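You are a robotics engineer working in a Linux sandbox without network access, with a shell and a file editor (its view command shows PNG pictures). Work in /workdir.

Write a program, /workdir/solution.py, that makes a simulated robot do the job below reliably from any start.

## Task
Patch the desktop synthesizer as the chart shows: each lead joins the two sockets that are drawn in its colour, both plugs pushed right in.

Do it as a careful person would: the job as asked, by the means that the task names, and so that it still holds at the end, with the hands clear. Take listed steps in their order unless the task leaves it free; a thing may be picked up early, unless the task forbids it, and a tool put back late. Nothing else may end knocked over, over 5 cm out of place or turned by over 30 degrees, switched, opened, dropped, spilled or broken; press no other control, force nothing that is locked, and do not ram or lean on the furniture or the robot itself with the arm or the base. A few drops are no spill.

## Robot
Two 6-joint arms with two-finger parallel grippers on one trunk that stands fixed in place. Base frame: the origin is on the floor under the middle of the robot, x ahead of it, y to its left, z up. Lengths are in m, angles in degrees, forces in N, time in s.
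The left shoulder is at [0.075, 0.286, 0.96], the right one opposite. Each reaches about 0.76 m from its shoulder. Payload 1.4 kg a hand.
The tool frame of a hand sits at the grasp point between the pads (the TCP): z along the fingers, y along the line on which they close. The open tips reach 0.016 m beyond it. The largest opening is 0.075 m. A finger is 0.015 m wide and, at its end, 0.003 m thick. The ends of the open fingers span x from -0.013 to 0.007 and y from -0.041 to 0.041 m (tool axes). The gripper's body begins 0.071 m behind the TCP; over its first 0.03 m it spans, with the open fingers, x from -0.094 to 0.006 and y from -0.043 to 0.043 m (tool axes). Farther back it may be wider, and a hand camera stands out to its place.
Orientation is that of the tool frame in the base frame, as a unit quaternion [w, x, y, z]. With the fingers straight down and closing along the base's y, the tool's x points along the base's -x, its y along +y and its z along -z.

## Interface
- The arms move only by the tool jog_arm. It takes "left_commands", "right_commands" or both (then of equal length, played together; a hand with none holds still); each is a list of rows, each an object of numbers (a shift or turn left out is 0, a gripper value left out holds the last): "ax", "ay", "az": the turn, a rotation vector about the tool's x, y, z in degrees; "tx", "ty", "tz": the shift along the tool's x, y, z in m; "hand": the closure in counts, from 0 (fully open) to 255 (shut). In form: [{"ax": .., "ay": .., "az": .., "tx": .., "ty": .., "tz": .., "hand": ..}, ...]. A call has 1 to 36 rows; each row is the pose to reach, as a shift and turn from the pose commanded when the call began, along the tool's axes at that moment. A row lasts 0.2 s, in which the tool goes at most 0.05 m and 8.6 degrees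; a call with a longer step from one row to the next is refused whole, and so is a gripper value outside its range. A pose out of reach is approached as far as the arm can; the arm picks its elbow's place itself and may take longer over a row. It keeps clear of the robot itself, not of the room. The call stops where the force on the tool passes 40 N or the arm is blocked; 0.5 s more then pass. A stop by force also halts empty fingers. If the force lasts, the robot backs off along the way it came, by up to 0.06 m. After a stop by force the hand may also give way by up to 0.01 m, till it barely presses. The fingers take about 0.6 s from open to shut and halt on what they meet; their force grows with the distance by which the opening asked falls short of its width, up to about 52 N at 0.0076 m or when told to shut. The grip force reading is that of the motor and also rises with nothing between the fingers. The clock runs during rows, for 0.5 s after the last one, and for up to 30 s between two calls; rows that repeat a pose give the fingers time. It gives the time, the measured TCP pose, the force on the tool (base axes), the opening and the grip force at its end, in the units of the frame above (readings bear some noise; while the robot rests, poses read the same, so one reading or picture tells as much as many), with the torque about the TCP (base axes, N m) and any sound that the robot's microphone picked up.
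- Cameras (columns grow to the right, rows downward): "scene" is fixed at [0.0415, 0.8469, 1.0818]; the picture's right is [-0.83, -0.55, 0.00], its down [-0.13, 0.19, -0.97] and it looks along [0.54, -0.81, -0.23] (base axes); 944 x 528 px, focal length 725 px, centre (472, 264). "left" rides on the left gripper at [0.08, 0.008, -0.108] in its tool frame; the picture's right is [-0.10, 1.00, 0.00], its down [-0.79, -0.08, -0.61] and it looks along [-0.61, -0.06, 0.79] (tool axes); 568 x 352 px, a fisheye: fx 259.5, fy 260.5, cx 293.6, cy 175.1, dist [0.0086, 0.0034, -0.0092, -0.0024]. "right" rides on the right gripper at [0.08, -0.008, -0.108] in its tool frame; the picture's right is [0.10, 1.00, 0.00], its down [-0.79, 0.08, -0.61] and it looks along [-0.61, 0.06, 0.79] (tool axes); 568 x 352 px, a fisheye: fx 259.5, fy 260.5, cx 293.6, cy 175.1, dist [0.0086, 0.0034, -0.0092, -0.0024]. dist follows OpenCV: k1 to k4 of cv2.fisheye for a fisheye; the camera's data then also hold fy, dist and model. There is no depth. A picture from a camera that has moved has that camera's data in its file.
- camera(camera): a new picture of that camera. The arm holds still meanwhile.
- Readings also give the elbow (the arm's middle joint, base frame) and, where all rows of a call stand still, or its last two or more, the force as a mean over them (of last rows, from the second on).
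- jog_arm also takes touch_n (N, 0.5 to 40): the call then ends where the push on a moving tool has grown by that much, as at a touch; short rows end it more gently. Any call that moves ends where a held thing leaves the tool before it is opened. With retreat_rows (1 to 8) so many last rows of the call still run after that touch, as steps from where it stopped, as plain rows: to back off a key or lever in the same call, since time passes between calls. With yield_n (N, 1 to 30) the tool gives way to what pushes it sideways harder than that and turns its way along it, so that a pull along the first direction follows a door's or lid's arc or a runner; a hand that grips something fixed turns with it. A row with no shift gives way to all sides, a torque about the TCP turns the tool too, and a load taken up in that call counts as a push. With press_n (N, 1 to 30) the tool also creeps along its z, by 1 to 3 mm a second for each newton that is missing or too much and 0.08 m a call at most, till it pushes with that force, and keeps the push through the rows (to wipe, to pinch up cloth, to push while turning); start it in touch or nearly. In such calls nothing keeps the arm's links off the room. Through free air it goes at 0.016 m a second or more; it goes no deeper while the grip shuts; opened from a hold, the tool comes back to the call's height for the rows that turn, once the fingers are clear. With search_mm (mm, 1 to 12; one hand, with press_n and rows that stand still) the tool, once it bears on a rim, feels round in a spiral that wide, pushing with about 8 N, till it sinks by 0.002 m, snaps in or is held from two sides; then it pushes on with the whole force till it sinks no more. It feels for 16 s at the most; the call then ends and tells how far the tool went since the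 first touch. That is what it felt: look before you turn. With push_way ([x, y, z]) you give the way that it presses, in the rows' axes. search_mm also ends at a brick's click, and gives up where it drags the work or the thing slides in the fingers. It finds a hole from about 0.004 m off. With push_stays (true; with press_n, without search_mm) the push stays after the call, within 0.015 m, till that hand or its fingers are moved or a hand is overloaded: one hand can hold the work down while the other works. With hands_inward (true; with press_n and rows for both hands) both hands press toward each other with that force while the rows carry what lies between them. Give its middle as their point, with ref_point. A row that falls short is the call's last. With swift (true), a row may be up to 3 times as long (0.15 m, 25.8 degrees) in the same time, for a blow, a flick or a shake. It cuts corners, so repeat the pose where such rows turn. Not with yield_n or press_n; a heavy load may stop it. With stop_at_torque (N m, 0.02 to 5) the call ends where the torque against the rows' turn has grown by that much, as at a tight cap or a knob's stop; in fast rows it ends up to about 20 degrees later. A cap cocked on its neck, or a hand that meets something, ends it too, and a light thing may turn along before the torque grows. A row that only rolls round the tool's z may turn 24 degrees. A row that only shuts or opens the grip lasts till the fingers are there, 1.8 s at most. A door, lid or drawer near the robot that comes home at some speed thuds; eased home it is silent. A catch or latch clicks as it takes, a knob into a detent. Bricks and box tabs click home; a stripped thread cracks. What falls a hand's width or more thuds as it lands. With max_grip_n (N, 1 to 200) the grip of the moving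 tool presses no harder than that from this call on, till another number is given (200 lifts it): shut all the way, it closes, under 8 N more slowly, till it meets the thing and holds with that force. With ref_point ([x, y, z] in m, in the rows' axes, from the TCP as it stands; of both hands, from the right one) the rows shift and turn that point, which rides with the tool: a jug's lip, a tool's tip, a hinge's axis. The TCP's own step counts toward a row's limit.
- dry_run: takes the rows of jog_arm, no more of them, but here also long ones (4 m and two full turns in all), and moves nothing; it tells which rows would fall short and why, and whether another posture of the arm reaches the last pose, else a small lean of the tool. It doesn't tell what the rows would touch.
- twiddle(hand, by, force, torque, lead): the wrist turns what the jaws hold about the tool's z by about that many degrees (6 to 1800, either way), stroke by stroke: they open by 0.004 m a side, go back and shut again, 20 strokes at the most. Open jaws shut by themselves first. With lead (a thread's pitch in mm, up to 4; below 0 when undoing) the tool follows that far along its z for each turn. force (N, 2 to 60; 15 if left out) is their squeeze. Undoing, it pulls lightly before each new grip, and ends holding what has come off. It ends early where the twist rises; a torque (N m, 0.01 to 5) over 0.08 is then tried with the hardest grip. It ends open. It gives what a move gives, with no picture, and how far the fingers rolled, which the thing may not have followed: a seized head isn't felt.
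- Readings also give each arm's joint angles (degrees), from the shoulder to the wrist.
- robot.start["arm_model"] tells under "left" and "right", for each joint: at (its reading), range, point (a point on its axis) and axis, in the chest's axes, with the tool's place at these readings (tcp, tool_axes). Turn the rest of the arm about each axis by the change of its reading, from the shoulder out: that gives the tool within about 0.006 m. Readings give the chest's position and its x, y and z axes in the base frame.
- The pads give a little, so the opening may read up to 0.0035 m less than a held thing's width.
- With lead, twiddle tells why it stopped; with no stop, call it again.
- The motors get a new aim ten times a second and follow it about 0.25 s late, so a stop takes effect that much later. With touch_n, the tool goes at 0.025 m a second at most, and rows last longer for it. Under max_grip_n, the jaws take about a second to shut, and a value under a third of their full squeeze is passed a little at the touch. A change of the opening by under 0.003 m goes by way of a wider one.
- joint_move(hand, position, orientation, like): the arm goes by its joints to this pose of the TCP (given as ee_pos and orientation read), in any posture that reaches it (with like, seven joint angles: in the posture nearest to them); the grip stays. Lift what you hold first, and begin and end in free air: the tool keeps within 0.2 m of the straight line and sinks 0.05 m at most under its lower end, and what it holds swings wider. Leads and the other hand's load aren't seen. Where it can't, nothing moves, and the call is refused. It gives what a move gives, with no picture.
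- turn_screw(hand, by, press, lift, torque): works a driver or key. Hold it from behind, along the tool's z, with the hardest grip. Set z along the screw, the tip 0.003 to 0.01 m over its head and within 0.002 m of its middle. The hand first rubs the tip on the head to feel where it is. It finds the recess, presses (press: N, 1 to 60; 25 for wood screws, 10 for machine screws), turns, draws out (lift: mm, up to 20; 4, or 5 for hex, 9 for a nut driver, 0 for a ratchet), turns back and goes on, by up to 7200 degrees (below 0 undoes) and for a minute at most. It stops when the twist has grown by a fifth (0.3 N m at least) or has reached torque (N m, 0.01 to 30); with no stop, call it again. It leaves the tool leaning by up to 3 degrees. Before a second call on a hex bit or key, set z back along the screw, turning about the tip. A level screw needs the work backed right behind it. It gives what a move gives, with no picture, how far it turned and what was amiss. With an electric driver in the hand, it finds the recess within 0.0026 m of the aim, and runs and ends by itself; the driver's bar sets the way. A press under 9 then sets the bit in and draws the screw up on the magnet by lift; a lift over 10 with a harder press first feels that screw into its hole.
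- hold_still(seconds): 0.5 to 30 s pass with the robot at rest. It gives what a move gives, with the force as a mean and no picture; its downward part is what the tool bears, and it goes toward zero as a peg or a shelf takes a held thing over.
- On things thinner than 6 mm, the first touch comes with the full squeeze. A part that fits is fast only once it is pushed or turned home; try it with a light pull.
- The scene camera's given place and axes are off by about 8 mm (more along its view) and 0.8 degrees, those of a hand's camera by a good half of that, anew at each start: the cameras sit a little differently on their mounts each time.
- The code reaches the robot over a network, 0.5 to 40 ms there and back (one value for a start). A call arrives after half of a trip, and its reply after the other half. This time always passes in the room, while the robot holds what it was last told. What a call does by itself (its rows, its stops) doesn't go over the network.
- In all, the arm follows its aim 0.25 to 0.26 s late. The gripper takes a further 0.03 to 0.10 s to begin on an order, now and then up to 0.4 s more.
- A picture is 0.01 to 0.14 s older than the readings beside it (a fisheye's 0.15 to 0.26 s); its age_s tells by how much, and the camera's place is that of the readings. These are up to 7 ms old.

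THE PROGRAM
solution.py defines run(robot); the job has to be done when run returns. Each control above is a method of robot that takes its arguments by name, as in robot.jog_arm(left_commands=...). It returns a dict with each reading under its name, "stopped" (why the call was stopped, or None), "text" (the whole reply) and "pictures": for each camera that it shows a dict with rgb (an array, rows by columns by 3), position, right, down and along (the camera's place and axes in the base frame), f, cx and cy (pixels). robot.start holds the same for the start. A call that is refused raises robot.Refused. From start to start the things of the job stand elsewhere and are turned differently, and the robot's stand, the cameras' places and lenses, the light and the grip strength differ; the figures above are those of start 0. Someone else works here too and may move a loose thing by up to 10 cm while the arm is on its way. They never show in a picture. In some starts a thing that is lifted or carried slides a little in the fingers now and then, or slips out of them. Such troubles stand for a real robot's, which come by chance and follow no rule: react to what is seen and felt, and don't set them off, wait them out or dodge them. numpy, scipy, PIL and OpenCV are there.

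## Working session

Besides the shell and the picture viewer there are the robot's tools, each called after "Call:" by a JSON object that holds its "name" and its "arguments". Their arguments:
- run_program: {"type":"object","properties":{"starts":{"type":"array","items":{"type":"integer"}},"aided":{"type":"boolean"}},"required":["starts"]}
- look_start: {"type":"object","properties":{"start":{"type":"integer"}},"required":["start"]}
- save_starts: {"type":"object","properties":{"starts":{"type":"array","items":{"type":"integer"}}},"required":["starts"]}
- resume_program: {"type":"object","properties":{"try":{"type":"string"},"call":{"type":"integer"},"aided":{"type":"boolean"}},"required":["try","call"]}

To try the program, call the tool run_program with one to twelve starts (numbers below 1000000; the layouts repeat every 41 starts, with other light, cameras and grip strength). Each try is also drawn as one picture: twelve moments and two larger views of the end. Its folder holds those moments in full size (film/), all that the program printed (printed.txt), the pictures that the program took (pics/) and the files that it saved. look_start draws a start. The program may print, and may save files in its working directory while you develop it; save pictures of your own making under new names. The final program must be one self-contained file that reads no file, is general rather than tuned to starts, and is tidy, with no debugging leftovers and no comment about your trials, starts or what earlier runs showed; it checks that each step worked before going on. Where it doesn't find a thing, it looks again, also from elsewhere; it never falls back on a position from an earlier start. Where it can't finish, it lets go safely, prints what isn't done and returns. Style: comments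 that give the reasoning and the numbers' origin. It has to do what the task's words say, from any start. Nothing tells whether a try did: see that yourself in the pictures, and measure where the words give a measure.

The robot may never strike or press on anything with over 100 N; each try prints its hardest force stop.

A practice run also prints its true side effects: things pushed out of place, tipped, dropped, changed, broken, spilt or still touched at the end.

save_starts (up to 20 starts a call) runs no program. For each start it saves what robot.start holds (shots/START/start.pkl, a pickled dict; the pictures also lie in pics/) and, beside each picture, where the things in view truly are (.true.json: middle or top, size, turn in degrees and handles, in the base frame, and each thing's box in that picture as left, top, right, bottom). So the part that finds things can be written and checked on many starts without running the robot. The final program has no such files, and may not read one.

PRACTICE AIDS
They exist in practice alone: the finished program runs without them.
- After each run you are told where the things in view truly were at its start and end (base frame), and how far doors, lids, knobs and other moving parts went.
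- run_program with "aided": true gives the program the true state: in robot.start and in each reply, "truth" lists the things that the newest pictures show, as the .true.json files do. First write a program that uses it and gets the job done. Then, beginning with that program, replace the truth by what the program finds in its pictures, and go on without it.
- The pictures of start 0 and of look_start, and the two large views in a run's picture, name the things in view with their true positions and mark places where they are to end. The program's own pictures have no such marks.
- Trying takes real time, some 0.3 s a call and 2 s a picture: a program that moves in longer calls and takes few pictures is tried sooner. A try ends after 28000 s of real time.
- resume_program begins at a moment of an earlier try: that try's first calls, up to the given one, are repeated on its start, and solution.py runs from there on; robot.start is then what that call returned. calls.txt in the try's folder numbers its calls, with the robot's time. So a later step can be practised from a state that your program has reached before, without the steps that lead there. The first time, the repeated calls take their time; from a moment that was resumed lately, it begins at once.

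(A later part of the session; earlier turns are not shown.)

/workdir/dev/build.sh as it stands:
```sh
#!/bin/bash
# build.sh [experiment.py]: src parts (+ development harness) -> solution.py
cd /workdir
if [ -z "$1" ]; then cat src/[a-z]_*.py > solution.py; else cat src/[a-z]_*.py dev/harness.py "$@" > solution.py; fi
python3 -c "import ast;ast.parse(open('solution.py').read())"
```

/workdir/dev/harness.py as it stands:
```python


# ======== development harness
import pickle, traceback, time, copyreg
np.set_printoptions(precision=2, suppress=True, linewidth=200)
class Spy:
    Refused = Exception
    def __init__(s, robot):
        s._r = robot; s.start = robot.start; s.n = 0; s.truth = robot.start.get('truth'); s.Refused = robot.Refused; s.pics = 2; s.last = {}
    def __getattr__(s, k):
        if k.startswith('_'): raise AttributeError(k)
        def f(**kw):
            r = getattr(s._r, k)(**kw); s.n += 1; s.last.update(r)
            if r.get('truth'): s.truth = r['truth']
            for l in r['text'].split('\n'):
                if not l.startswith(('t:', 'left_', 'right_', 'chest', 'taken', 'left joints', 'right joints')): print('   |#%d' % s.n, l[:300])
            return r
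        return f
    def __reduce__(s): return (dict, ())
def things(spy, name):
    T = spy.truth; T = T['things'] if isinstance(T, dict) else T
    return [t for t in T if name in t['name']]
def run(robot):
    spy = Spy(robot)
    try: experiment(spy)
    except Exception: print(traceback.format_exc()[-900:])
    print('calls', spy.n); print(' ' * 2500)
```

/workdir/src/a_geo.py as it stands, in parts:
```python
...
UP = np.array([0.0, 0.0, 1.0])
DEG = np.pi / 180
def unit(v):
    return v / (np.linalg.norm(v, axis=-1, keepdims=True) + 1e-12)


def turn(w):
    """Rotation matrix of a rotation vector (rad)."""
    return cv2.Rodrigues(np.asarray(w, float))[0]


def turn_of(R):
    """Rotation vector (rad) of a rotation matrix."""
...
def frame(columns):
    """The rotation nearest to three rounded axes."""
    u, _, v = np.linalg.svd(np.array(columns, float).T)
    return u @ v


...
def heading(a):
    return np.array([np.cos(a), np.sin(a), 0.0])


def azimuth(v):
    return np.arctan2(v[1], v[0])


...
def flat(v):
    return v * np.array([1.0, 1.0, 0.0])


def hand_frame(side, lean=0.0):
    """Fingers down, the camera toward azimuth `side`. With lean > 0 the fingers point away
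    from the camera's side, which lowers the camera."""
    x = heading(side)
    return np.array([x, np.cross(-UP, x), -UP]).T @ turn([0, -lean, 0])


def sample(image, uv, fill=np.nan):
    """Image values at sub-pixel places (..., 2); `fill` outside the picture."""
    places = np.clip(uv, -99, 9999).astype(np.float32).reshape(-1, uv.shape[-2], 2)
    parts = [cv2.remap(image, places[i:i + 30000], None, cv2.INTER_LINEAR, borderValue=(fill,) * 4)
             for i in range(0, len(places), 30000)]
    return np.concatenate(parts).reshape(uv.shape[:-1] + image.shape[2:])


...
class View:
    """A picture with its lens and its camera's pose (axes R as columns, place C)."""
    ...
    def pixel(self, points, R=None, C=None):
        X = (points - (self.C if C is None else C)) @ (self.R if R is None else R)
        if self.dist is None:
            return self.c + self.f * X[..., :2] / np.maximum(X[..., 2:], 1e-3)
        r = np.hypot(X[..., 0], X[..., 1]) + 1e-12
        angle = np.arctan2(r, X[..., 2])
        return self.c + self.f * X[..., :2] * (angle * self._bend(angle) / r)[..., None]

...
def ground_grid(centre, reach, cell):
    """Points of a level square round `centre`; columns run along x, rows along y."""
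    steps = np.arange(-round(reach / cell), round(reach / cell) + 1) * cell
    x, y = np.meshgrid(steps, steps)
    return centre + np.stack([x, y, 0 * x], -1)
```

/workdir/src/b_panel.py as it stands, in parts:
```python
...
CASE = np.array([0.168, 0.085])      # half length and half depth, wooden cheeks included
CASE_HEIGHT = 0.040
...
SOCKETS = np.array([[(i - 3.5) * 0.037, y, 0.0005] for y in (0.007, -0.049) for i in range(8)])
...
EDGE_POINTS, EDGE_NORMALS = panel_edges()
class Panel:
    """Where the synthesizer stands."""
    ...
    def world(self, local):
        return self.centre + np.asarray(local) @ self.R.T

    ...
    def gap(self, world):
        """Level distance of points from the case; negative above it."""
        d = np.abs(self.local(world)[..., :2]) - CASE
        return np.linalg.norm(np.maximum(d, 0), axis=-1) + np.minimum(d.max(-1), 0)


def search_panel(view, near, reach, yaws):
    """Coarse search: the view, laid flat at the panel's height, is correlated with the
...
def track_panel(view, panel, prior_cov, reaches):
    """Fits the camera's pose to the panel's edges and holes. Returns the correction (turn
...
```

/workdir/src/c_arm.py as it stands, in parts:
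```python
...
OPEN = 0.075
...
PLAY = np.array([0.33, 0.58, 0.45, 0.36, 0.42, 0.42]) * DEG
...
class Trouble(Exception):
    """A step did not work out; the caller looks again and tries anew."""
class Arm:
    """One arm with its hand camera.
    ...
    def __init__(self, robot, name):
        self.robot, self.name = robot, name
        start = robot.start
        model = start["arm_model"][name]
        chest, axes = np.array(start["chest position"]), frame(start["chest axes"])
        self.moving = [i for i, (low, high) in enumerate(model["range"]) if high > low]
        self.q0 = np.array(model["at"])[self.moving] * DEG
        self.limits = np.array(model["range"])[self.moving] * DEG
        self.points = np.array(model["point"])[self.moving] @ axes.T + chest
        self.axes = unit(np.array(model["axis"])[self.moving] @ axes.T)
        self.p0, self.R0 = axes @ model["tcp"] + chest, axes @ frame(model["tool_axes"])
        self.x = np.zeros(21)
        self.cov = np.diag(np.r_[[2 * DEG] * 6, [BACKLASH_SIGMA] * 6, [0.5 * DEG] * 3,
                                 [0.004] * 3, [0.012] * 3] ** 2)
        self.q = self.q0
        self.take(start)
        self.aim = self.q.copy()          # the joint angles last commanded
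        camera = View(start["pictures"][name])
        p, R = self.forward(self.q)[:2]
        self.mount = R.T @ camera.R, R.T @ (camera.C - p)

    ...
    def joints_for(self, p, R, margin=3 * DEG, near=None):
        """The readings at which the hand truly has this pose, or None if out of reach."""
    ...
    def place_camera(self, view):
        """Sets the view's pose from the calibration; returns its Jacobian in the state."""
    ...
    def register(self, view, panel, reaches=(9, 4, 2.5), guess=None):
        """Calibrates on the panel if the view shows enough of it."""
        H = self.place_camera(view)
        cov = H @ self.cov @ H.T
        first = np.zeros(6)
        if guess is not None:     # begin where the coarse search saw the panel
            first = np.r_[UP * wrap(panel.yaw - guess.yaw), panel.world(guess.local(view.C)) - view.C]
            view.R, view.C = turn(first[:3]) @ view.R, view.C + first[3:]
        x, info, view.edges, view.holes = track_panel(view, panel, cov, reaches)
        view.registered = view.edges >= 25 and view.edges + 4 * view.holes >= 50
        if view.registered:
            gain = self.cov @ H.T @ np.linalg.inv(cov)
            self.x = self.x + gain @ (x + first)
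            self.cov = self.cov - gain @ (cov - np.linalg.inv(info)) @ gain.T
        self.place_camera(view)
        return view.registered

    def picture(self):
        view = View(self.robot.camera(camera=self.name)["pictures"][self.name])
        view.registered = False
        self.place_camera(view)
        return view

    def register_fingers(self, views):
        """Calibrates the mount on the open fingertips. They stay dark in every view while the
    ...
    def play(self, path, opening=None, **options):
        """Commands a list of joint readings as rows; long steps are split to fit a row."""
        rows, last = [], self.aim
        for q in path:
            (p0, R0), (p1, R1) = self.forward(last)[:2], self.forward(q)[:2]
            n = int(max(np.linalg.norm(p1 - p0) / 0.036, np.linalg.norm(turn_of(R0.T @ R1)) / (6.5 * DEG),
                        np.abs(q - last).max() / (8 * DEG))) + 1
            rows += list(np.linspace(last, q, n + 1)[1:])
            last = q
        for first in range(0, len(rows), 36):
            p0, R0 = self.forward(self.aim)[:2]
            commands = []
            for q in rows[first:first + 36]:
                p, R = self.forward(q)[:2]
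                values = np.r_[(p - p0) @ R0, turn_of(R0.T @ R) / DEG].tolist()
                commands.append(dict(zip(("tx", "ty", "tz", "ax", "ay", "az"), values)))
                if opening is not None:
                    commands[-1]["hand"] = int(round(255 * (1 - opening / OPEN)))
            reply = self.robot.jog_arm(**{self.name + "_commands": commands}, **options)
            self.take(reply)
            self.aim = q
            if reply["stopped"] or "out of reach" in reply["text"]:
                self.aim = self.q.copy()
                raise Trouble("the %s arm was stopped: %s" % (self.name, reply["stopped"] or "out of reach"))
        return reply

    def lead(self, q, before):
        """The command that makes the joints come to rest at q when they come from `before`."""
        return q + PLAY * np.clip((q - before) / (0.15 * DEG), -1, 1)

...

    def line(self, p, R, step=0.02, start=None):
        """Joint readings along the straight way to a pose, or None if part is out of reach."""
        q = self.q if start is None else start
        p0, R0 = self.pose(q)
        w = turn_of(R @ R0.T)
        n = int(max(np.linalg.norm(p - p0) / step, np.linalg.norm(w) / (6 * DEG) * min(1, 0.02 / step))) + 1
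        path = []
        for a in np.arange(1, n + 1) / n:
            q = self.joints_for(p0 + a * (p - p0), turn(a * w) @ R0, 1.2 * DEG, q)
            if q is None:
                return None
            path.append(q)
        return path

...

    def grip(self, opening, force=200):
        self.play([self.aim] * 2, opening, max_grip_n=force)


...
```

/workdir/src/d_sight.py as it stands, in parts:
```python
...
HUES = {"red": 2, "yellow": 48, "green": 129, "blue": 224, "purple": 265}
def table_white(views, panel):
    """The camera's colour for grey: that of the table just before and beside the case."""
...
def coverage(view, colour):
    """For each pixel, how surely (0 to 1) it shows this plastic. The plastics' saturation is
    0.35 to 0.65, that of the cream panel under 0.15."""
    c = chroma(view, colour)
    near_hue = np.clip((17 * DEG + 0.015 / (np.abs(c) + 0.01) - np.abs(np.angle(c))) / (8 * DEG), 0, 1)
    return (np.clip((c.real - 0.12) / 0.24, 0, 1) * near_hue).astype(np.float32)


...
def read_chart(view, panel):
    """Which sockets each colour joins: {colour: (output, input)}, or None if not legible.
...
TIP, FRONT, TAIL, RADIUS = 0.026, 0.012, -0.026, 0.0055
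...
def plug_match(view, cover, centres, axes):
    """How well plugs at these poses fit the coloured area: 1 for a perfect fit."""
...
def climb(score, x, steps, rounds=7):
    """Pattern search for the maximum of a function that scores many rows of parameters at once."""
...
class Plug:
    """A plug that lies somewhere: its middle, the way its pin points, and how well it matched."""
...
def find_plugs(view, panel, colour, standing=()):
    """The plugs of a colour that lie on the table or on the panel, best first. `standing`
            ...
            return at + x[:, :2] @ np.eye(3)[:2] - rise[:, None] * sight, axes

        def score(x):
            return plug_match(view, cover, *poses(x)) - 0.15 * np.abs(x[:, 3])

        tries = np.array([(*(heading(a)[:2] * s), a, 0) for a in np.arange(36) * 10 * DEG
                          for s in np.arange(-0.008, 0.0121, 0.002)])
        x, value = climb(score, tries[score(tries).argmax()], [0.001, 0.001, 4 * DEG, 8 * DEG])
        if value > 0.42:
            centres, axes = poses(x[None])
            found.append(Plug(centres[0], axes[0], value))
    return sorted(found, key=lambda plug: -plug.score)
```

View /workdir/tmp/a.png

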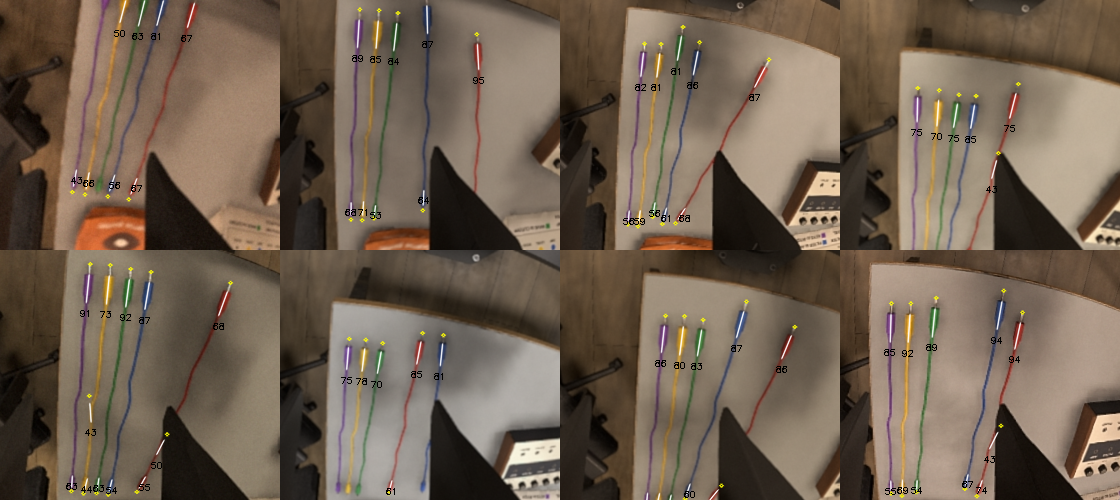

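```bash
cd /workdir && python3 - <<'EOF'
s=open('src/d_sight.py').read()
s=s.replace("if value > 0.42:","if value > 0.53:")
s+='''

def find_held_plug(view, colour, guess, spread):
    """The plug between the fingers: ((x, y, z) of its middle in the tool frame and its angle
    from the tool's z toward x, score). The camera looks along the gap between the pads, so
    depth and angle show only weakly; they keep near the guess."""
    cover, (p, R) = coverage(view, colour), view.hand

    def score(x):
        axes = np.stack([np.sin(x[:, 3]), 0 * x[:, 3], np.cos(x[:, 3])], 1)
        match = plug_match(view, cover, p + x[:, :3] @ R.T, axes @ R.T)
        return match - 0.01 * (((x - guess) / spread) ** 2).sum(1)

    along = np.array([np.sin(guess[3]), 0, np.cos(guess[3]), 0])
    tries = np.array([guess + s * along + [0, y, 0, 0] for s in np.arange(-0.015, 0.0151, 0.001)
                      for y in (-0.002, -0.001, 0, 0.001, 0.002)])
    return climb(score, tries[score(tries).argmax()], [0.001, 0.0005, 0.001, 2 * DEG])


def hidden_by_hand(view, points, opening):
    """Which points the gripper covers in its own camera's picture. The fingers' faces toward
    the camera lie at x = 0.007 and widen by about 0.6 mm for each mm from the tip."""
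    p, R = view.hand
    eye, far = (view.C - p) @ R, (points - p) @ R
    share = (eye[0] - 0.007) / np.maximum(eye[0] - far[..., 0], 1e-6)
    _, y, z = np.moveaxis(eye + share[..., None] * (far - eye), -1, 0)
    finger = (z < 0.02) & (np.abs(y) > opening / 2 - 0.004) & (np.abs(y) < opening / 2 + 0.02 - 0.7 * z)
    return (share < 1) & (finger | (z < -0.04))


class TableMap:
    """What the hand cameras last saw on the table's level: bare table, a lead, or something else."""
    CELL, BARE, OTHER = 0.005, len(HUES), len(HUES) + 1

    def __init__(self, panel):
        self.points = ground_grid(np.array([0.45, 0.15, panel.table]), 0.6, self.CELL)
        self.label = np.full(self.points.shape[:2], self.OTHER)

    def update(self, view, panel, opening):
        uv, way = view.pixel(self.points), view.C - self.points
        inside = (np.abs(uv - view.c) < [235, 170]).all(-1) & (unit(way)[..., 2] > 0.45)
        behind_case = panel.gap(self.points + way * CASE_HEIGHT / way[..., 2:]) < 0.008
        seen = inside & ~behind_case & ~hidden_by_hand(view, self.points, opening)
        rgb = cv2.GaussianBlur(view.rgb.astype(np.float32), (0, 0), 1.5) / view.white.astype(np.float32)
        rgb = sample(rgb, uv, 0)
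        # The floor is brown, and darker than the table even where that lies in the arm's shadow.
        bare = (rgb.mean(-1) > 0.45) & (np.ptp(rgb, axis=-1) < 0.17 * rgb.max(-1))
        label = np.where(bare, self.BARE, self.OTHER)
        for i, colour in enumerate(HUES):
            lead = cv2.dilate((coverage(view, colour) > 0.4).astype(np.float32), np.ones((7, 7)))
            label[sample(lead, uv, 0) > 0] = i
        self.label[seen] = label[seen]

    def room(self, panel, colour):
        """A function: how far points lie from the table's edge, the case and all other leads."""
        free = (self.label == self.BARE) | (self.label == list(HUES).index(colour))
        taken = cv2.morphologyEx((self.label == self.OTHER).astype(np.uint8), cv2.MORPH_OPEN, np.ones((3, 3)))
        free |= (self.label == self.OTHER) & (taken == 0)       # specks of shadow or glare
        local = panel.local(self.points)
        chart = (local[..., 1] > CASE[1]) & (np.abs(local[..., 0]) < 0.26)
        free &= (panel.gap(self.points) > 0) & ~chart
        distance = cv2.distanceTransform(free.astype(np.uint8), cv2.DIST_L2, 5) * self.CELL
        return lambda points: sample(distance, (points - self.points[0, 0])[..., :2] / self.CELL, 0)
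'''
open('src/d_sight.py','w').write(s)

s=open('src/c_arm.py').read()
s=s.replace("""        self.q = self.q0
""","""        self.q, self.white = self.q0, None
""")
s=s.replace("""        view.registered = False
        self.place_camera(view)""","""        view.white = self.white
        self.place_camera(view)""")
a=s.index("        x, info, view.edges, view.holes = track_panel"); b=s.index("    def picture(self)")
s=s[:a]+'''        x, info, view.edges, view.holes = track_panel(view, panel, cov, reaches)
        points = panel.world(EDGE_POINTS)
        inside = (np.abs(view.pixel(points) - view.c) < [250, 165]).all(1)
        view.expected = int((inside & ~hidden_by_hand(view, points, self.opening)).sum())
        agrees = view.edges >= max(18, 0.45 * view.expected)
        if agrees:
            gain = self.cov @ H.T @ np.linalg.inv(cov)
            self.x = self.x + gain @ (x + first)
            self.cov = self.cov - gain @ (cov - np.linalg.inv(info)) @ gain.T
        self.place_camera(view)
        return agrees

'''+s[b:]
s=s.replace('''            self.aim = q
            if reply["stopped"] or "out of reach" in reply["text"]:
''','''            self.aim = q
            if "press_n" in options:      # such a call leaves the command at the measured pose
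                self.aim = self.q.copy()
            elif reply["stopped"] or "out of reach" in reply["text"]:
''')
a=s.index("    def line(self"); b=s.index("    def grip(self")
s=s[:a]+'''    def line(self, q, p, R, step):
        """Joint readings along the straight way from q to a pose. The hand turns as it would
        if the joints went evenly, which keeps the wrist within its range."""
        goal = self.joints_for(p, R, 1.2 * DEG)
        if goal is None:
            raise Trouble("the %s arm cannot reach %s" % (self.name, np.round(p, 3)))
        p0 = self.pose(q)[0]
        n = int(max(np.linalg.norm(p - p0) / step, np.abs(goal - q).max() / (7 * DEG))) + 1
        path = []
        for a in np.arange(1, n + 1) / n:
            even = q + a * (goal - q)
            straight = self.joints_for(p0 + a * (p - p0), self.pose(even)[1], 1.2 * DEG, even)
            path.append(even if straight is None else straight)
        return path

    def move(self, *poses, opening=None, step=0.03, free=True):
        """Straight through the poses (place, frame), `step` metres a row. Each joint's command
        leads it by its play, so that it comes to rest at the goal."""
        path = [self.q]
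        for p, R in poses:
            path += self.line(path[-1], p, R, step)
        rows = [q + PLAY * np.clip((q - before) / (0.15 * DEG), -1, 1) for before, q in zip(path, path[1:])]
        reply = self.play(rows + rows[-1:] * (2 if len(rows) > 2 else 1), opening)
        if free:      # in free air the command cannot lie much farther off than the play
            self.aim = self.q + np.clip(self.aim - self.q, -1.5 * PLAY, 1.5 * PLAY)
        return reply

'''+s[b:]
a=s.index("    def lead(self"); b=s.index("    def line(self")
s=s[:a]+s[b:]
open('src/c_arm.py','w').write(s)
EOF
cat > src/e_job.py <<'EOF'


# ---------------------------------------------------------------- the job

NARROW = 0.022       # opening round a plug: its neighbours may lie only 25 mm beside it
# A lying plug is gripped at its middle with the fingertips on the table: (x, y, z, angle).
LYING = np.array([-0.001, 0.0, 0.016 - RADIUS, 90 * DEG])
# Where it then sits once it has been brushed upright against a cheek.
UPRIGHT = np.array([-0.005, 0.0, 0.017, 27 * DEG])
# Corners of the fingers (slightly open), of the gripper's body and of the camera, tool frame.
HAND = np.array([(x, s * y, z) for back, y, z in ((-0.008, 0.014, 0.015), (-0.028, 0.022, -0.005),
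                                                  (-0.048, 0.033, -0.025), (-0.094, 0.05, -0.071))
                 for x in (back, back / 2, 0.007) for s in (-1, 0, 1)] + [(0.09, 0, -0.09)])


def held_axis(held):
    return np.array([np.sin(held[3]), 0.0, np.cos(held[3])])


def note(*words):
    print(*words)


class Job:
    """The leads lie flat, the sockets face up, and only the left arm reaches all of them. So
    the right arm hands far leads over by way of the table, and the left arm tips each plug up
    between its fingers, against a cheek of the case, before it inserts it."""

    def __init__(self, robot):
        self.robot = robot
        self.left, self.right = Arm(robot, "left"), Arm(robot, "right")
        self.seated = {}                            # socket: colour of the plug in it
        self.seen = {colour: [] for colour in HUES}     # loose plugs as last seen
        self.parked = set()

    # -- moving about

    def travel(self, arm, p, R, opening=None):
        """To a pose in free air, over the top of the plugs and their loops."""
        self.make_room(arm)
        p0, R0 = arm.pose()
        poses = [(p, R)]
        if np.linalg.norm(flat(p - p0)) > 0.04 or np.linalg.norm(turn_of(R @ R0.T)) > 30 * DEG:
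            near_case = self.panel.gap(np.linspace(p0, p, 12)).min() < 0.1
            level = self.panel.table + (0.15 if near_case else 0.07)
            poses = self.above(arm, p0, R0, level) + self.above(arm, p, R, level) + poses
        arm.move(*poses, opening=opening)

    def above(self, arm, p, R, level):
        """The pose raised to that level, as a list that is empty if it needs no raising. Where
        the wrist cannot keep its attitude so high, the fingers lean outward."""
        if p[2] >= level:
            return []
        outward = np.cross(-UP, unit(flat(p - arm.points[0])))
        for z in np.linspace(level, p[2], 5):
            for lean in np.array([0, 10, 20, 30, 45]) * DEG:
                pose = np.r_[p[:2], z], turn(outward * lean) @ R
                if arm.joints_for(*pose) is not None:
                    return [pose]
        return []

    def make_room(self, arm):
        """Parks the other arm on its own side, high above the table."""
        other = self.right if arm is self.left else self.left
        if other not in self.parked:
            self.park(other)
        self.parked.discard(arm)

    def park(self, arm):
        side = np.sign(arm.points[0][1])
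        p = np.array([0.30, 0.42 * side, self.panel.table + 0.28])
        rise = self.above(arm, *arm.pose(), self.panel.table + 0.2)
        arm.move(*rise, (p, hand_frame(azimuth(arm.points[0] - p), 15 * DEG)))
        self.parked.add(arm)

    # -- looking

    def view_pose(self, arm, target, distance, swivel=0.0, lean=10 * DEG):
        """A pose from which the camera has the target just above the fingers, or None."""
        for more in np.array([0, 12, 24, 36]) * DEG:
            R = hand_frame(azimuth(arm.points[0] - target) + swivel, lean + more)
            eye = target - R @ [-np.sin(22 * DEG), 0, np.cos(22 * DEG)] * distance
            p = eye - R @ arm.mount[1]
            if eye[0] > 0.19 and arm.joints_for(p, R) is not None:     # clear of the robot's stand
                return p, R
        return None

    def look(self, arm):
        """A picture, calibrated on the panel if that shows; follows the panel if it was moved."""
        view = arm.picture()
        view.on_panel = arm.register(view, self.panel)
        return view

    def note_plugs(self, view, colour):
        standing = [k for k, c in self.seated.items() if c == colour]
        found = find_plugs(view, self.panel, colour, standing)
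        if found:
            self.seen[colour] = found
        return found

    def overview(self, arm, target):
        """Looks at a part of the table and notes what lies there."""
        pose = self.view_pose(arm, np.r_[target[:2], self.panel.table], 0.32)
        if pose is None:
            return None
        self.travel(arm, *pose, opening=OPEN)
        view = self.look(arm)
        self.map.update(view, self.panel, arm.opening)
        return view

    def find_panel(self, view):
        """The synthesizer in the scene camera's picture; it faces the robot more or less."""
        _, panel = search_panel(view, np.array([0.5, 0.2, 0.78]), 0.4, np.arange(-150, -29, 5) * DEG)
        prior = np.diag([1 * DEG] * 2 + [3 * DEG] + [0.015] * 3) ** 2
        x, _, edges, _ = track_panel(view, panel, prior, (16, 8, 4, 2.5))
        if edges < 60:
            return None
        return Panel(view.C + turn(x[:3]).T @ (panel.centre - view.C - x[3:]), panel.yaw - x[2])

    def calibrate(self, arm, sights):
        """Views of the panel from several sides: (place on it, distance, swivel, lean)."""
        views = []
        for place, distance, swivel, lean in sights:
            pose = self.view_pose(arm, self.panel.world([*place, 0]), distance, swivel * DEG, lean * DEG)
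            if pose is None:
                continue
            self.travel(arm, *pose, opening=OPEN)
            view = arm.picture()
            guess = None
            if not views:     # the first view may be centimetres off
                guess = search_panel(view, self.panel.centre, 0.08, self.panel.yaw + np.arange(-12, 13, 3) * DEG)[1]
            if arm.register(view, self.panel, (18, 9, 4, 2.5), guess):
                views.append(view)
        if len(views) < 2:
            raise Trouble("the %s camera does not find the panel" % arm.name)
        arm.register_fingers(views)
        arm.white = table_white(views, self.panel)
        for view in views:
            view.white = arm.white
            self.map.update(view, self.panel, OPEN)

    def survey(self):
        scene = View(self.robot.start["pictures"]["scene"])
        self.panel = self.find_panel(scene)
        scene.white = table_white([scene], self.panel)
        self.chart = read_chart(scene, self.panel)
        note("chart:", self.chart)
        self.map = TableMap(self.panel)
        self.calibrate(self.left, [((0.03, -0.04), 0.28, 0, 15), ((0.12, -0.05), 0.25, 55, 20),
                                   ((0.15, -0.11), 0.23, 0, 5), ((-0.1, -0.06), 0.25, -55, 20),
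                                   ((0, -0.07), 0.21, 0, 25)])
        self.calibrate(self.right, [((0.11, -0.04), 0.30, 0, 20), ((0.14, -0.06), 0.26, -45, 15),
                                    ((0.14, -0.03), 0.26, 40, 15), ((0.16, -0.08), 0.22, 0, 10)])
        view = self.overview(self.right, np.array([0.35, -0.15]))
        for colour in HUES:
            self.note_plugs(view, colour)

    # -- picking up and putting down

    def hand_is_clear(self, p, R):
        """Whether the gripper at this pose keeps off the case and the plugs that stand in it."""
        points = p + HAND @ R.T
        height = points[:, 2] - self.panel.centre[2]
        if ((self.panel.gap(points) < 0.006) & (height < 0.004)).any():
            return False
        return not any(((np.linalg.norm(flat(points - self.panel.world(SOCKETS[k])), axis=1) < 0.018)
                        & (height < 0.045)).any() for k in self.seated)

    def grasp_pose(self, arm, plug, facing=1):
        """The pose that grips a lying plug, its pin toward the camera (facing 1) or away."""
        for lean in np.array([0, -8, 8, 16]) * DEG:
            R = hand_frame(azimuth(plug.axis * facing), lean)
            p = plug.centre - R @ LYING[:3]
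            if all(arm.joints_for(p + UP * h, R, 4 * DEG) is not None for h in (0, 0.06)) \
                    and self.hand_is_clear(p + UP * 0.004, R):
                return p, R
        return None

    def pick(self, arm, colour, plug, facing=1):
        """Closes in on a lying plug, looking at each height, and lifts it."""
        heights, looks = [0.06, 0.025, 0.008], 0
        while heights:
            pose = self.grasp_pose(arm, plug, facing)
            if pose is None or looks > 8:
                raise Trouble("the %s plug cannot be gripped as it lies" % colour)
            self.travel(arm, pose[0] + UP * heights[0], pose[1], opening=NARROW)
            found = self.note_plugs(self.look(arm), colour)
            looks += 1
            if not found:
                self.seen[colour] = []
                raise Trouble("the %s plug is no longer where it was" % colour)
            before, plug = plug, min(found, key=lambda f: np.linalg.norm(f.centre - plug.centre))
            moved = np.linalg.norm(flat(plug.centre - before.centre))
            if moved > 0.015 or plug.axis @ before.axis < np.cos(20 * DEG):
                heights = [0.06, 0.025, 0.008][(moved < 0.03):]
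            else:
                heights.pop(0)
        pose = self.grasp_pose(arm, plug, facing)
        if pose is None:
            raise Trouble("the %s plug cannot be gripped as it lies" % colour)
        # The soft arm is sent 5 mm too deep, so the fingertips surely reach the table.
        ground = self.panel.centre[2] if self.panel.gap(plug.centre) < 0 else self.panel.table
        p, R = pose
        arm.move((np.r_[p[:2], ground + 0.016 - 0.005], R), step=0.01, free=False)
        arm.grip(0)
        arm.move((p + UP * 0.04, R))
        self.check_hold(arm, colour)
        self.seen[colour] = []

    def check_hold(self, arm, colour):
        """The body reads 10 mm wide in a firm grip; the cable or nothing read far less."""
        if not 0.008 < arm.opening < 0.013:
            raise Trouble("the %s hand does not hold the %s plug" % (arm.name, colour))

    def lay(self, arm, colour, hang, landing, goal):
        """Lifts the lead until its other plug hangs free, sets that down at `landing`, and pays
        the cable out on the way to the goal pose. `hang` is how far it reaches below the hand."""
        p0, R0 = arm.pose()
        level = self.panel.table + hang + 0.05
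        over = np.r_[landing[:2], self.panel.table] + unit(flat(goal[1][:, 0])) * 0.05
        top = self.above(arm, over, goal[1], level)
        arm.move(*self.above(arm, p0, R0, level), step=0.02)
        arm.move(*top, step=0.015)
        self.check_hold(arm, colour)
        self.robot.hold_still(seconds=2)
        down = self.above(arm, over, goal[1], self.panel.table + hang - 0.005)
        between = 0.45 * over + 0.55 * goal[0]
        arm.move(*down, *self.above(arm, np.r_[between[:2], goal[0][2]], goal[1], self.panel.table + 0.6 * hang),
                 goal, step=0.015)
        self.check_hold(arm, colour)

    def stage(self, arm, colour, plug, facing):
        """Brings a lead to where the left hand can take its plug, the pin toward the robot."""
        room = self.map.room(self.panel, colour)
        spots = self.map.points[::3, ::3].reshape(-1, 3)
        pivot = self.panel.world([CASE[0] + 0.09, -0.1, 0])
        worth = np.minimum(room(spots), 0.07) - 0.12 * np.linalg.norm(flat(spots - pivot), axis=1)
        for spot in spots[np.argsort(-worth)[:300]]:
            laid = Plug(spot + UP * RADIUS, heading(np.pi), 1)
            goal = self.grasp_pose(arm, laid, facing)
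            if goal and self.grasp_pose(self.left, laid):
                break
        else:
            raise Trouble("no free place for the %s lead" % colour)
        ways = np.array([heading(a) for a in np.arange(-70, 71, 10) * DEG])
        lanes = room(spot + ways[:, None] * np.linspace(0.08, 0.24, 5)[:, None]).min(1)
        way = ways[np.argmax(np.minimum(lanes, 0.05) + 0.02 * ways[:, 0])]
        self.pick(arm, colour, plug, facing)
        self.lay(arm, colour, 0.335, spot + 0.22 * way, (goal[0] + UP * 0.03, goal[1]))
        arm.move((goal[0] - UP * 0.001, goal[1]), step=0.01, free=False)
        arm.grip(NARROW)
        arm.move((goal[0] + UP * 0.06, goal[1]))
        self.seen[colour] = [laid]

    def take(self, colour):
        """Gets a plug of this colour into the left hand, the pin toward the camera."""
        for _ in range(4):
            plugs = self.seen[colour]
            for plug in plugs:
                if self.grasp_pose(self.left, plug):
                    return self.pick(self.left, colour, plug)
            for arm, facing, plug in itertools.product((self.right, self.left), (1, -1), plugs):
                if self.grasp_pose(arm, plug, facing):
                    self.stage(arm, colour, plug, facing)
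                    break
            else:
                raise Trouble("no %s plug found that can be gripped" % colour)

    # -- tipping up and inserting

    def tip_up(self, colour, side):
        """Turns the held plug from across the fingers to nearly along them. The grip is eased,
        and the pin is brushed up the left (side -1) or right (1) cheek, near its front corner.
        The cheek's friction then helps the turn; pushed straight on, the pin would jam."""
        arm = self.left

        def pose(out, up):
            R = hand_frame(self.panel.yaw + (side > 0) * np.pi + side * 8 * DEG, 22 * DEG)
            return self.panel.world([side * (CASE[0] + out), -0.062, up]) - R @ [0, 0, 0.012], R

        self.travel(arm, *pose(0.035, 0.045))
        self.look(arm)
        self.check_hold(arm, colour)
        arm.move(pose(0.033, -0.005))
        self.look(arm)
        arm.move(pose(0.030, -0.02))
        arm.grip(0, 1)
        # The path lies a few mm inside the pin's arc: that much the arm yields at 3 N.
        arm.move(*[pose(*at) for at in ((0.018, -0.018), (0.011, -0.010), (0.005, -0.001), (0, 0.007),
                                        (-0.003, 0.013), (-0.004, 0.019), (-0.004, 0.034))],
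                 step=0.004, free=False)
        arm.grip(0)
        arm.move(pose(0.005, 0.07))
        self.check_hold(arm, colour)

    def socket_pose(self, k, held, height, swivel=0.0):
        """The hand's pose that has the plug upright, its tip at this height over socket k."""
        R = hand_frame(self.panel.yaw - np.pi / 2 + swivel, held[3])
        return self.panel.world(SOCKETS[k] + UP * height) - R @ (held[:3] + TIP * held_axis(held)), R

    def tip_offset(self, k, held):
        p, R = self.left.pose()
        return self.panel.local(p + R @ (held[:3] + TIP * held_axis(held))) - SOCKETS[k]

    def landing_for(self, colour, k):
        """Where the lead's other plug should come to lie: on free table, within the cable's
        reach of socket k, and pointing so that the left hand can take it."""
        room, socket = self.map.room(self.panel, colour), self.panel.world(SOCKETS[k])
        best = (-1, None)
        for a, reach in itertools.product(np.arange(-170, 30, 8) * DEG, (0.19, 0.21, 0.23)):
            way = heading(self.panel.yaw + a)
            spot = np.r_[(socket + way * reach)[:2], self.panel.table + RADIUS]
            worth = min(room(spot[None])[0], self.panel.gap(spot) - 0.025)
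            if worth > best[0] and all(self.grasp_pose(self.left, Plug(spot, turn(UP * d) @ way, 1))
                                       for d in (-25 * DEG, 25 * DEG)):
                best = (worth, spot)
        if best[1] is None:
            raise Trouble("no free place for the %s lead" % colour)
        return best[1]

    def insert(self, colour, k):
        arm, held = self.left, UPRIGHT
        self.travel(arm, *self.socket_pose(k, held, 0.045))
        view = self.look(arm)
        held, score = find_held_plug(view, colour, UPRIGHT, np.array([0.003, 0.002, 0.005, 3 * DEG]))
        self.check_hold(arm, colour)
        for attempt in range(3):
            for height in (0.012, 0.005, 0.003):
                arm.move(self.socket_pose(k, held, height), step=0.01)
                self.look(arm)
                if height < 0.01 and np.linalg.norm(self.tip_offset(k, held)[:2]) < 0.002:
                    break
            down = (-UP @ arm.pose()[1]).tolist()
            reply = arm.play([arm.aim] * 3, press_n=18, search_mm=5, push_way=down)
            self.look(arm)
            if "snap" in reply["text"]:
                break
            if self.tip_offset(k, held)[2] < -0.003:
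                p, R = arm.pose()
                mouth = self.panel.world(SOCKETS[k])
                rocks = [turn(R[:, 1] * a * DEG) for a in (0, 2, 4, 4, 2, 0, -2, -4, -4, -2, 0, 0)]
                reply = arm.play([arm.joints_for(mouth + w @ (p - mouth), w @ R, 0, arm.q) for w in rocks],
                                 press_n=20, push_way=down)
                self.look(arm)
                if "snap" in reply["text"]:
                    break
            arm.move(self.socket_pose(k, held, 0.02), step=0.01)
        else:
            raise Trouble("the %s plug does not go into socket %d" % (colour, k))
        self.seated[k] = colour
        arm.grip(NARROW)
        p, R = arm.pose()
        arm.move((p - R[:, 2] * 0.03 + UP * 0.015, R), (p - R[:, 2] * 0.07 + UP * 0.04, R), step=0.015)
        self.look(arm)

    def patch(self, colour):
        back, front = self.chart[colour]
        self.take(colour)
        self.tip_up(colour, 1)
        landing = self.landing_for(colour, back)
        self.lay(self.left, colour, 0.25, landing, self.socket_pose(back, UPRIGHT, 0.05))
        self.insert(colour, back)
        self.note_plugs(self.overview(self.left, landing), colour)
        self.take(colour)
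        self.tip_up(colour, np.sign(SOCKETS[back][0]))
        self.insert(colour, front)

    def run(self):
        self.survey()
        for colour in sorted(self.chart, key=self.chart.get):
            self.patch(colour)
        self.park(self.left)
EOF
cat > dev/full.py <<'EOF'
def experiment(robot):
    job=Job(robot); LOG=[]; count={'left':0,'right':0}; info={}
    def truepanel():
        sy=things(robot,'synth')
        if sy: info['TP']=Panel([*sy[0]['centre'][:2],.7815],sy[0]['yaw']*DEG)
        return info.get('TP')
    def near_truth(arm):
        if not robot.truth or truepanel() is None: return None
        p,R=arm.pose(); best=None
        for t in things(robot,'patch plug'):
            c=job.panel.world(info['TP'].local(np.array(t['centre']))); d=(c-p)@R
            if best is None or np.linalg.norm(d)<np.linalg.norm(best[0]): best=(d,t,c)
        return best if best and np.linalg.norm(best[0])<.1 else None
    pic=Arm.picture
    def picture(arm):
        v=pic(arm); count[arm.name]+=1; v.tag=(arm.name,count[arm.name]); return v
    Arm.picture=picture
    stack=[]
    def wrapm(name):
        f=getattr(Job,name)
        def g(self,*a,**k):
            stack.append(name)
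            if name!='look': print('#%d %s%s'%(robot.n,' '*len(stack),name),[x.name if isinstance(x,Arm) else (x.centre.round(3),int(azimuth(x.axis)/DEG)) if isinstance(x,Plug) else x for x in a if not isinstance(x,(tuple,list))])
            try: r=f(self,*a,**k)
            finally: stack.pop()
            if name=='look':
                arm=a[0]; t=near_truth(arm); s=''
                if t: s='%s in tool %s tilt %d lean %.0f'%(t[1]['name'].split()[0],(t[0]*1e3).round(1),t[1]['tilt'],np.arcsin(-arm.pose()[1][2,0])/DEG)
                if t and stack[-1:]==['insert']:
                    l=info['TP'].local(np.array(t[1]['centre']))-SOCKETS; s+=' off %s'%(l[np.linalg.norm(l[:,:2],axis=1).argmin()]*1e3).round(1)
                print('#%d      %s%d e%d/%d h%d'%(robot.n,*r.tag,r.edges,r.expected,r.holes),s)
                LOG.append(dict(tag=r.tag,n=robot.n,where=list(stack),R=r.R,C=r.C,hand=r.hand,white=r.white,opening=arm.opening,panel=(job.panel.centre,job.panel.yaw),truth=robot.truth,near=t,seated=dict(job.seated)))
            if name in SCENE: robot.camera(camera='scene')
            return r
        setattr(Job,name,g)
    for n in ('look','pick','lay','stage','tip_up','insert','overview','patch'): wrapm(n)
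    fh=find_held_plug
    def fh2(*a):
        r=fh(*a); print('      held',(r[0][:3]*1e3).round(1),'%.1f score %.2f'%(r[0][3]/DEG,r[1])); return r
    globals()['find_held_plug']=fh2
    try: job.run()
    finally: pickle.dump(LOG,open('log.pkl','wb')); pickle.dump(job.map.label.astype(np.uint8),open('map.pkl','wb'))
SCENE=('lay','insert')
EOF
dev/build.sh dev/full.py
```

```text
(no output)
```

Call:
{"name": "run_program", "arguments": {"starts": [3], "aided": true}}

```text
start 3: the program ran to its end; ended at 44 s after 22 calls; force stops 0; side effects: none; picture: runs/020_start3/film.png
truly, at the start (base frame, m): red patch lead middle [0.414, -0.12, 0.743]; red patch plug middle [0.239, -0.153, 0.745], turned -75.0 degrees; red patch plug middle [0.588, -0.087, 0.745], turned 105.0 degrees; blue patch lead middle [0.445, -0.185, 0.743]; blue patch plug middle [0.267, -0.185, 0.745], turned -85.0 degrees; blue patch plug middle [0.623, -0.185, 0.745], turned 94.0 degrees; green patch lead middle [0.445, -0.21, 0.743]; green patch plug middle [0.267, -0.21, 0.745], turned -84.0 degrees; green patch plug middle [0.623, -0.21, 0.745], turned 94.0 degrees; yellow patch lead middle [0.445, -0.235, 0.743]; yellow patch plug middle [0.267, -0.235, 0.745], turned -84.0 degrees; yellow patch plug middle [0.623, -0.235, 0.745], turned 95.0 degrees; purple patch lead middle [0.458, -0.269, 0.743]; purple patch plug middle [0.28, -0.269, 0.745], turned -85.0 degrees; purple patch plug middle [0.636, -0.269, 0.745], turned 94.0 degrees; desktop synthesizer middle [0.479, 0.301, 0.767], turned -76.0 degrees
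truly, at the end (base frame, m): red patch lead middle [0.414, -0.12, 0.743]; red patch plug middle [0.239, -0.153, 0.745], turned -75.0 degrees; red patch plug middle [0.588, -0.087, 0.745], turned 105.0 degrees; blue patch lead middle [0.445, -0.185, 0.743]; blue patch plug middle [0.267, -0.185, 0.745], turned -85.0 degrees; blue patch plug middle [0.623, -0.185, 0.745], turned 94.0 degrees; green patch lead middle [0.445, -0.21, 0.743]; green patch plug middle [0.267, -0.21, 0.745], turned -84.0 degrees; green patch plug middle [0.623, -0.21, 0.745], turned 94.0 degrees; yellow patch lead middle [0.445, -0.235, 0.743]; yellow patch plug middle [0.267, -0.235, 0.745], turned -84.0 degrees; yellow patch plug middle [0.623, -0.235, 0.745], turned 95.0 degrees; purple patch lead middle [0.458, -0.269, 0.743]; purple patch plug middle [0.28, -0.269, 0.745], turned -85.0 degrees; purple patch plug middle [0.636, -0.269, 0.745], turned 94.0 degrees; desktop synthesizer middle [0.479, 0.301, 0.767], turned -76.0 degrees
```

```bash
cd /workdir && cat runs/020*/printed.txt | cut -c1-170 | head -120
```

```text
chart: {'red': (1, 10), 'yellow': (5, 14), 'green': (4, 11), 'blue': (6, 13), 'purple': (0, 8)}
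#20  overview ['right', array([ 0.35, -0.15])]
#22      right5 e36/0 h0 
#22  patch ['purple']
Traceback (most recent call last):
  File "solution.py", line 1162, in run
    try: experiment(spy)
         ~~~~~~~~~~^^^^^
  File "solution.py", line 1205, in experiment
    try: job.run()
         ~~~~~~~^^
  File "solution.py", line 1136, in run
    self.patch(colour)
    ~~~~~~~~~~^^^^^^^^
  File "solution.py", line 1188, in g
    try: r=f(self,*a,**k)
           ~^^^^^^^^^^^^^
  File "solution.py", line 1123, in patch
    self.take(colour)
    ~~~~~~~~~^^^^^^^^
  File "solution.py", line 1032, in take
    raise Trouble("no %s plug found that can be gripped" % colour)
<run_path>.Trouble: no purple plug found that can be gripped

calls 22
                                                                                                                                                                          
```

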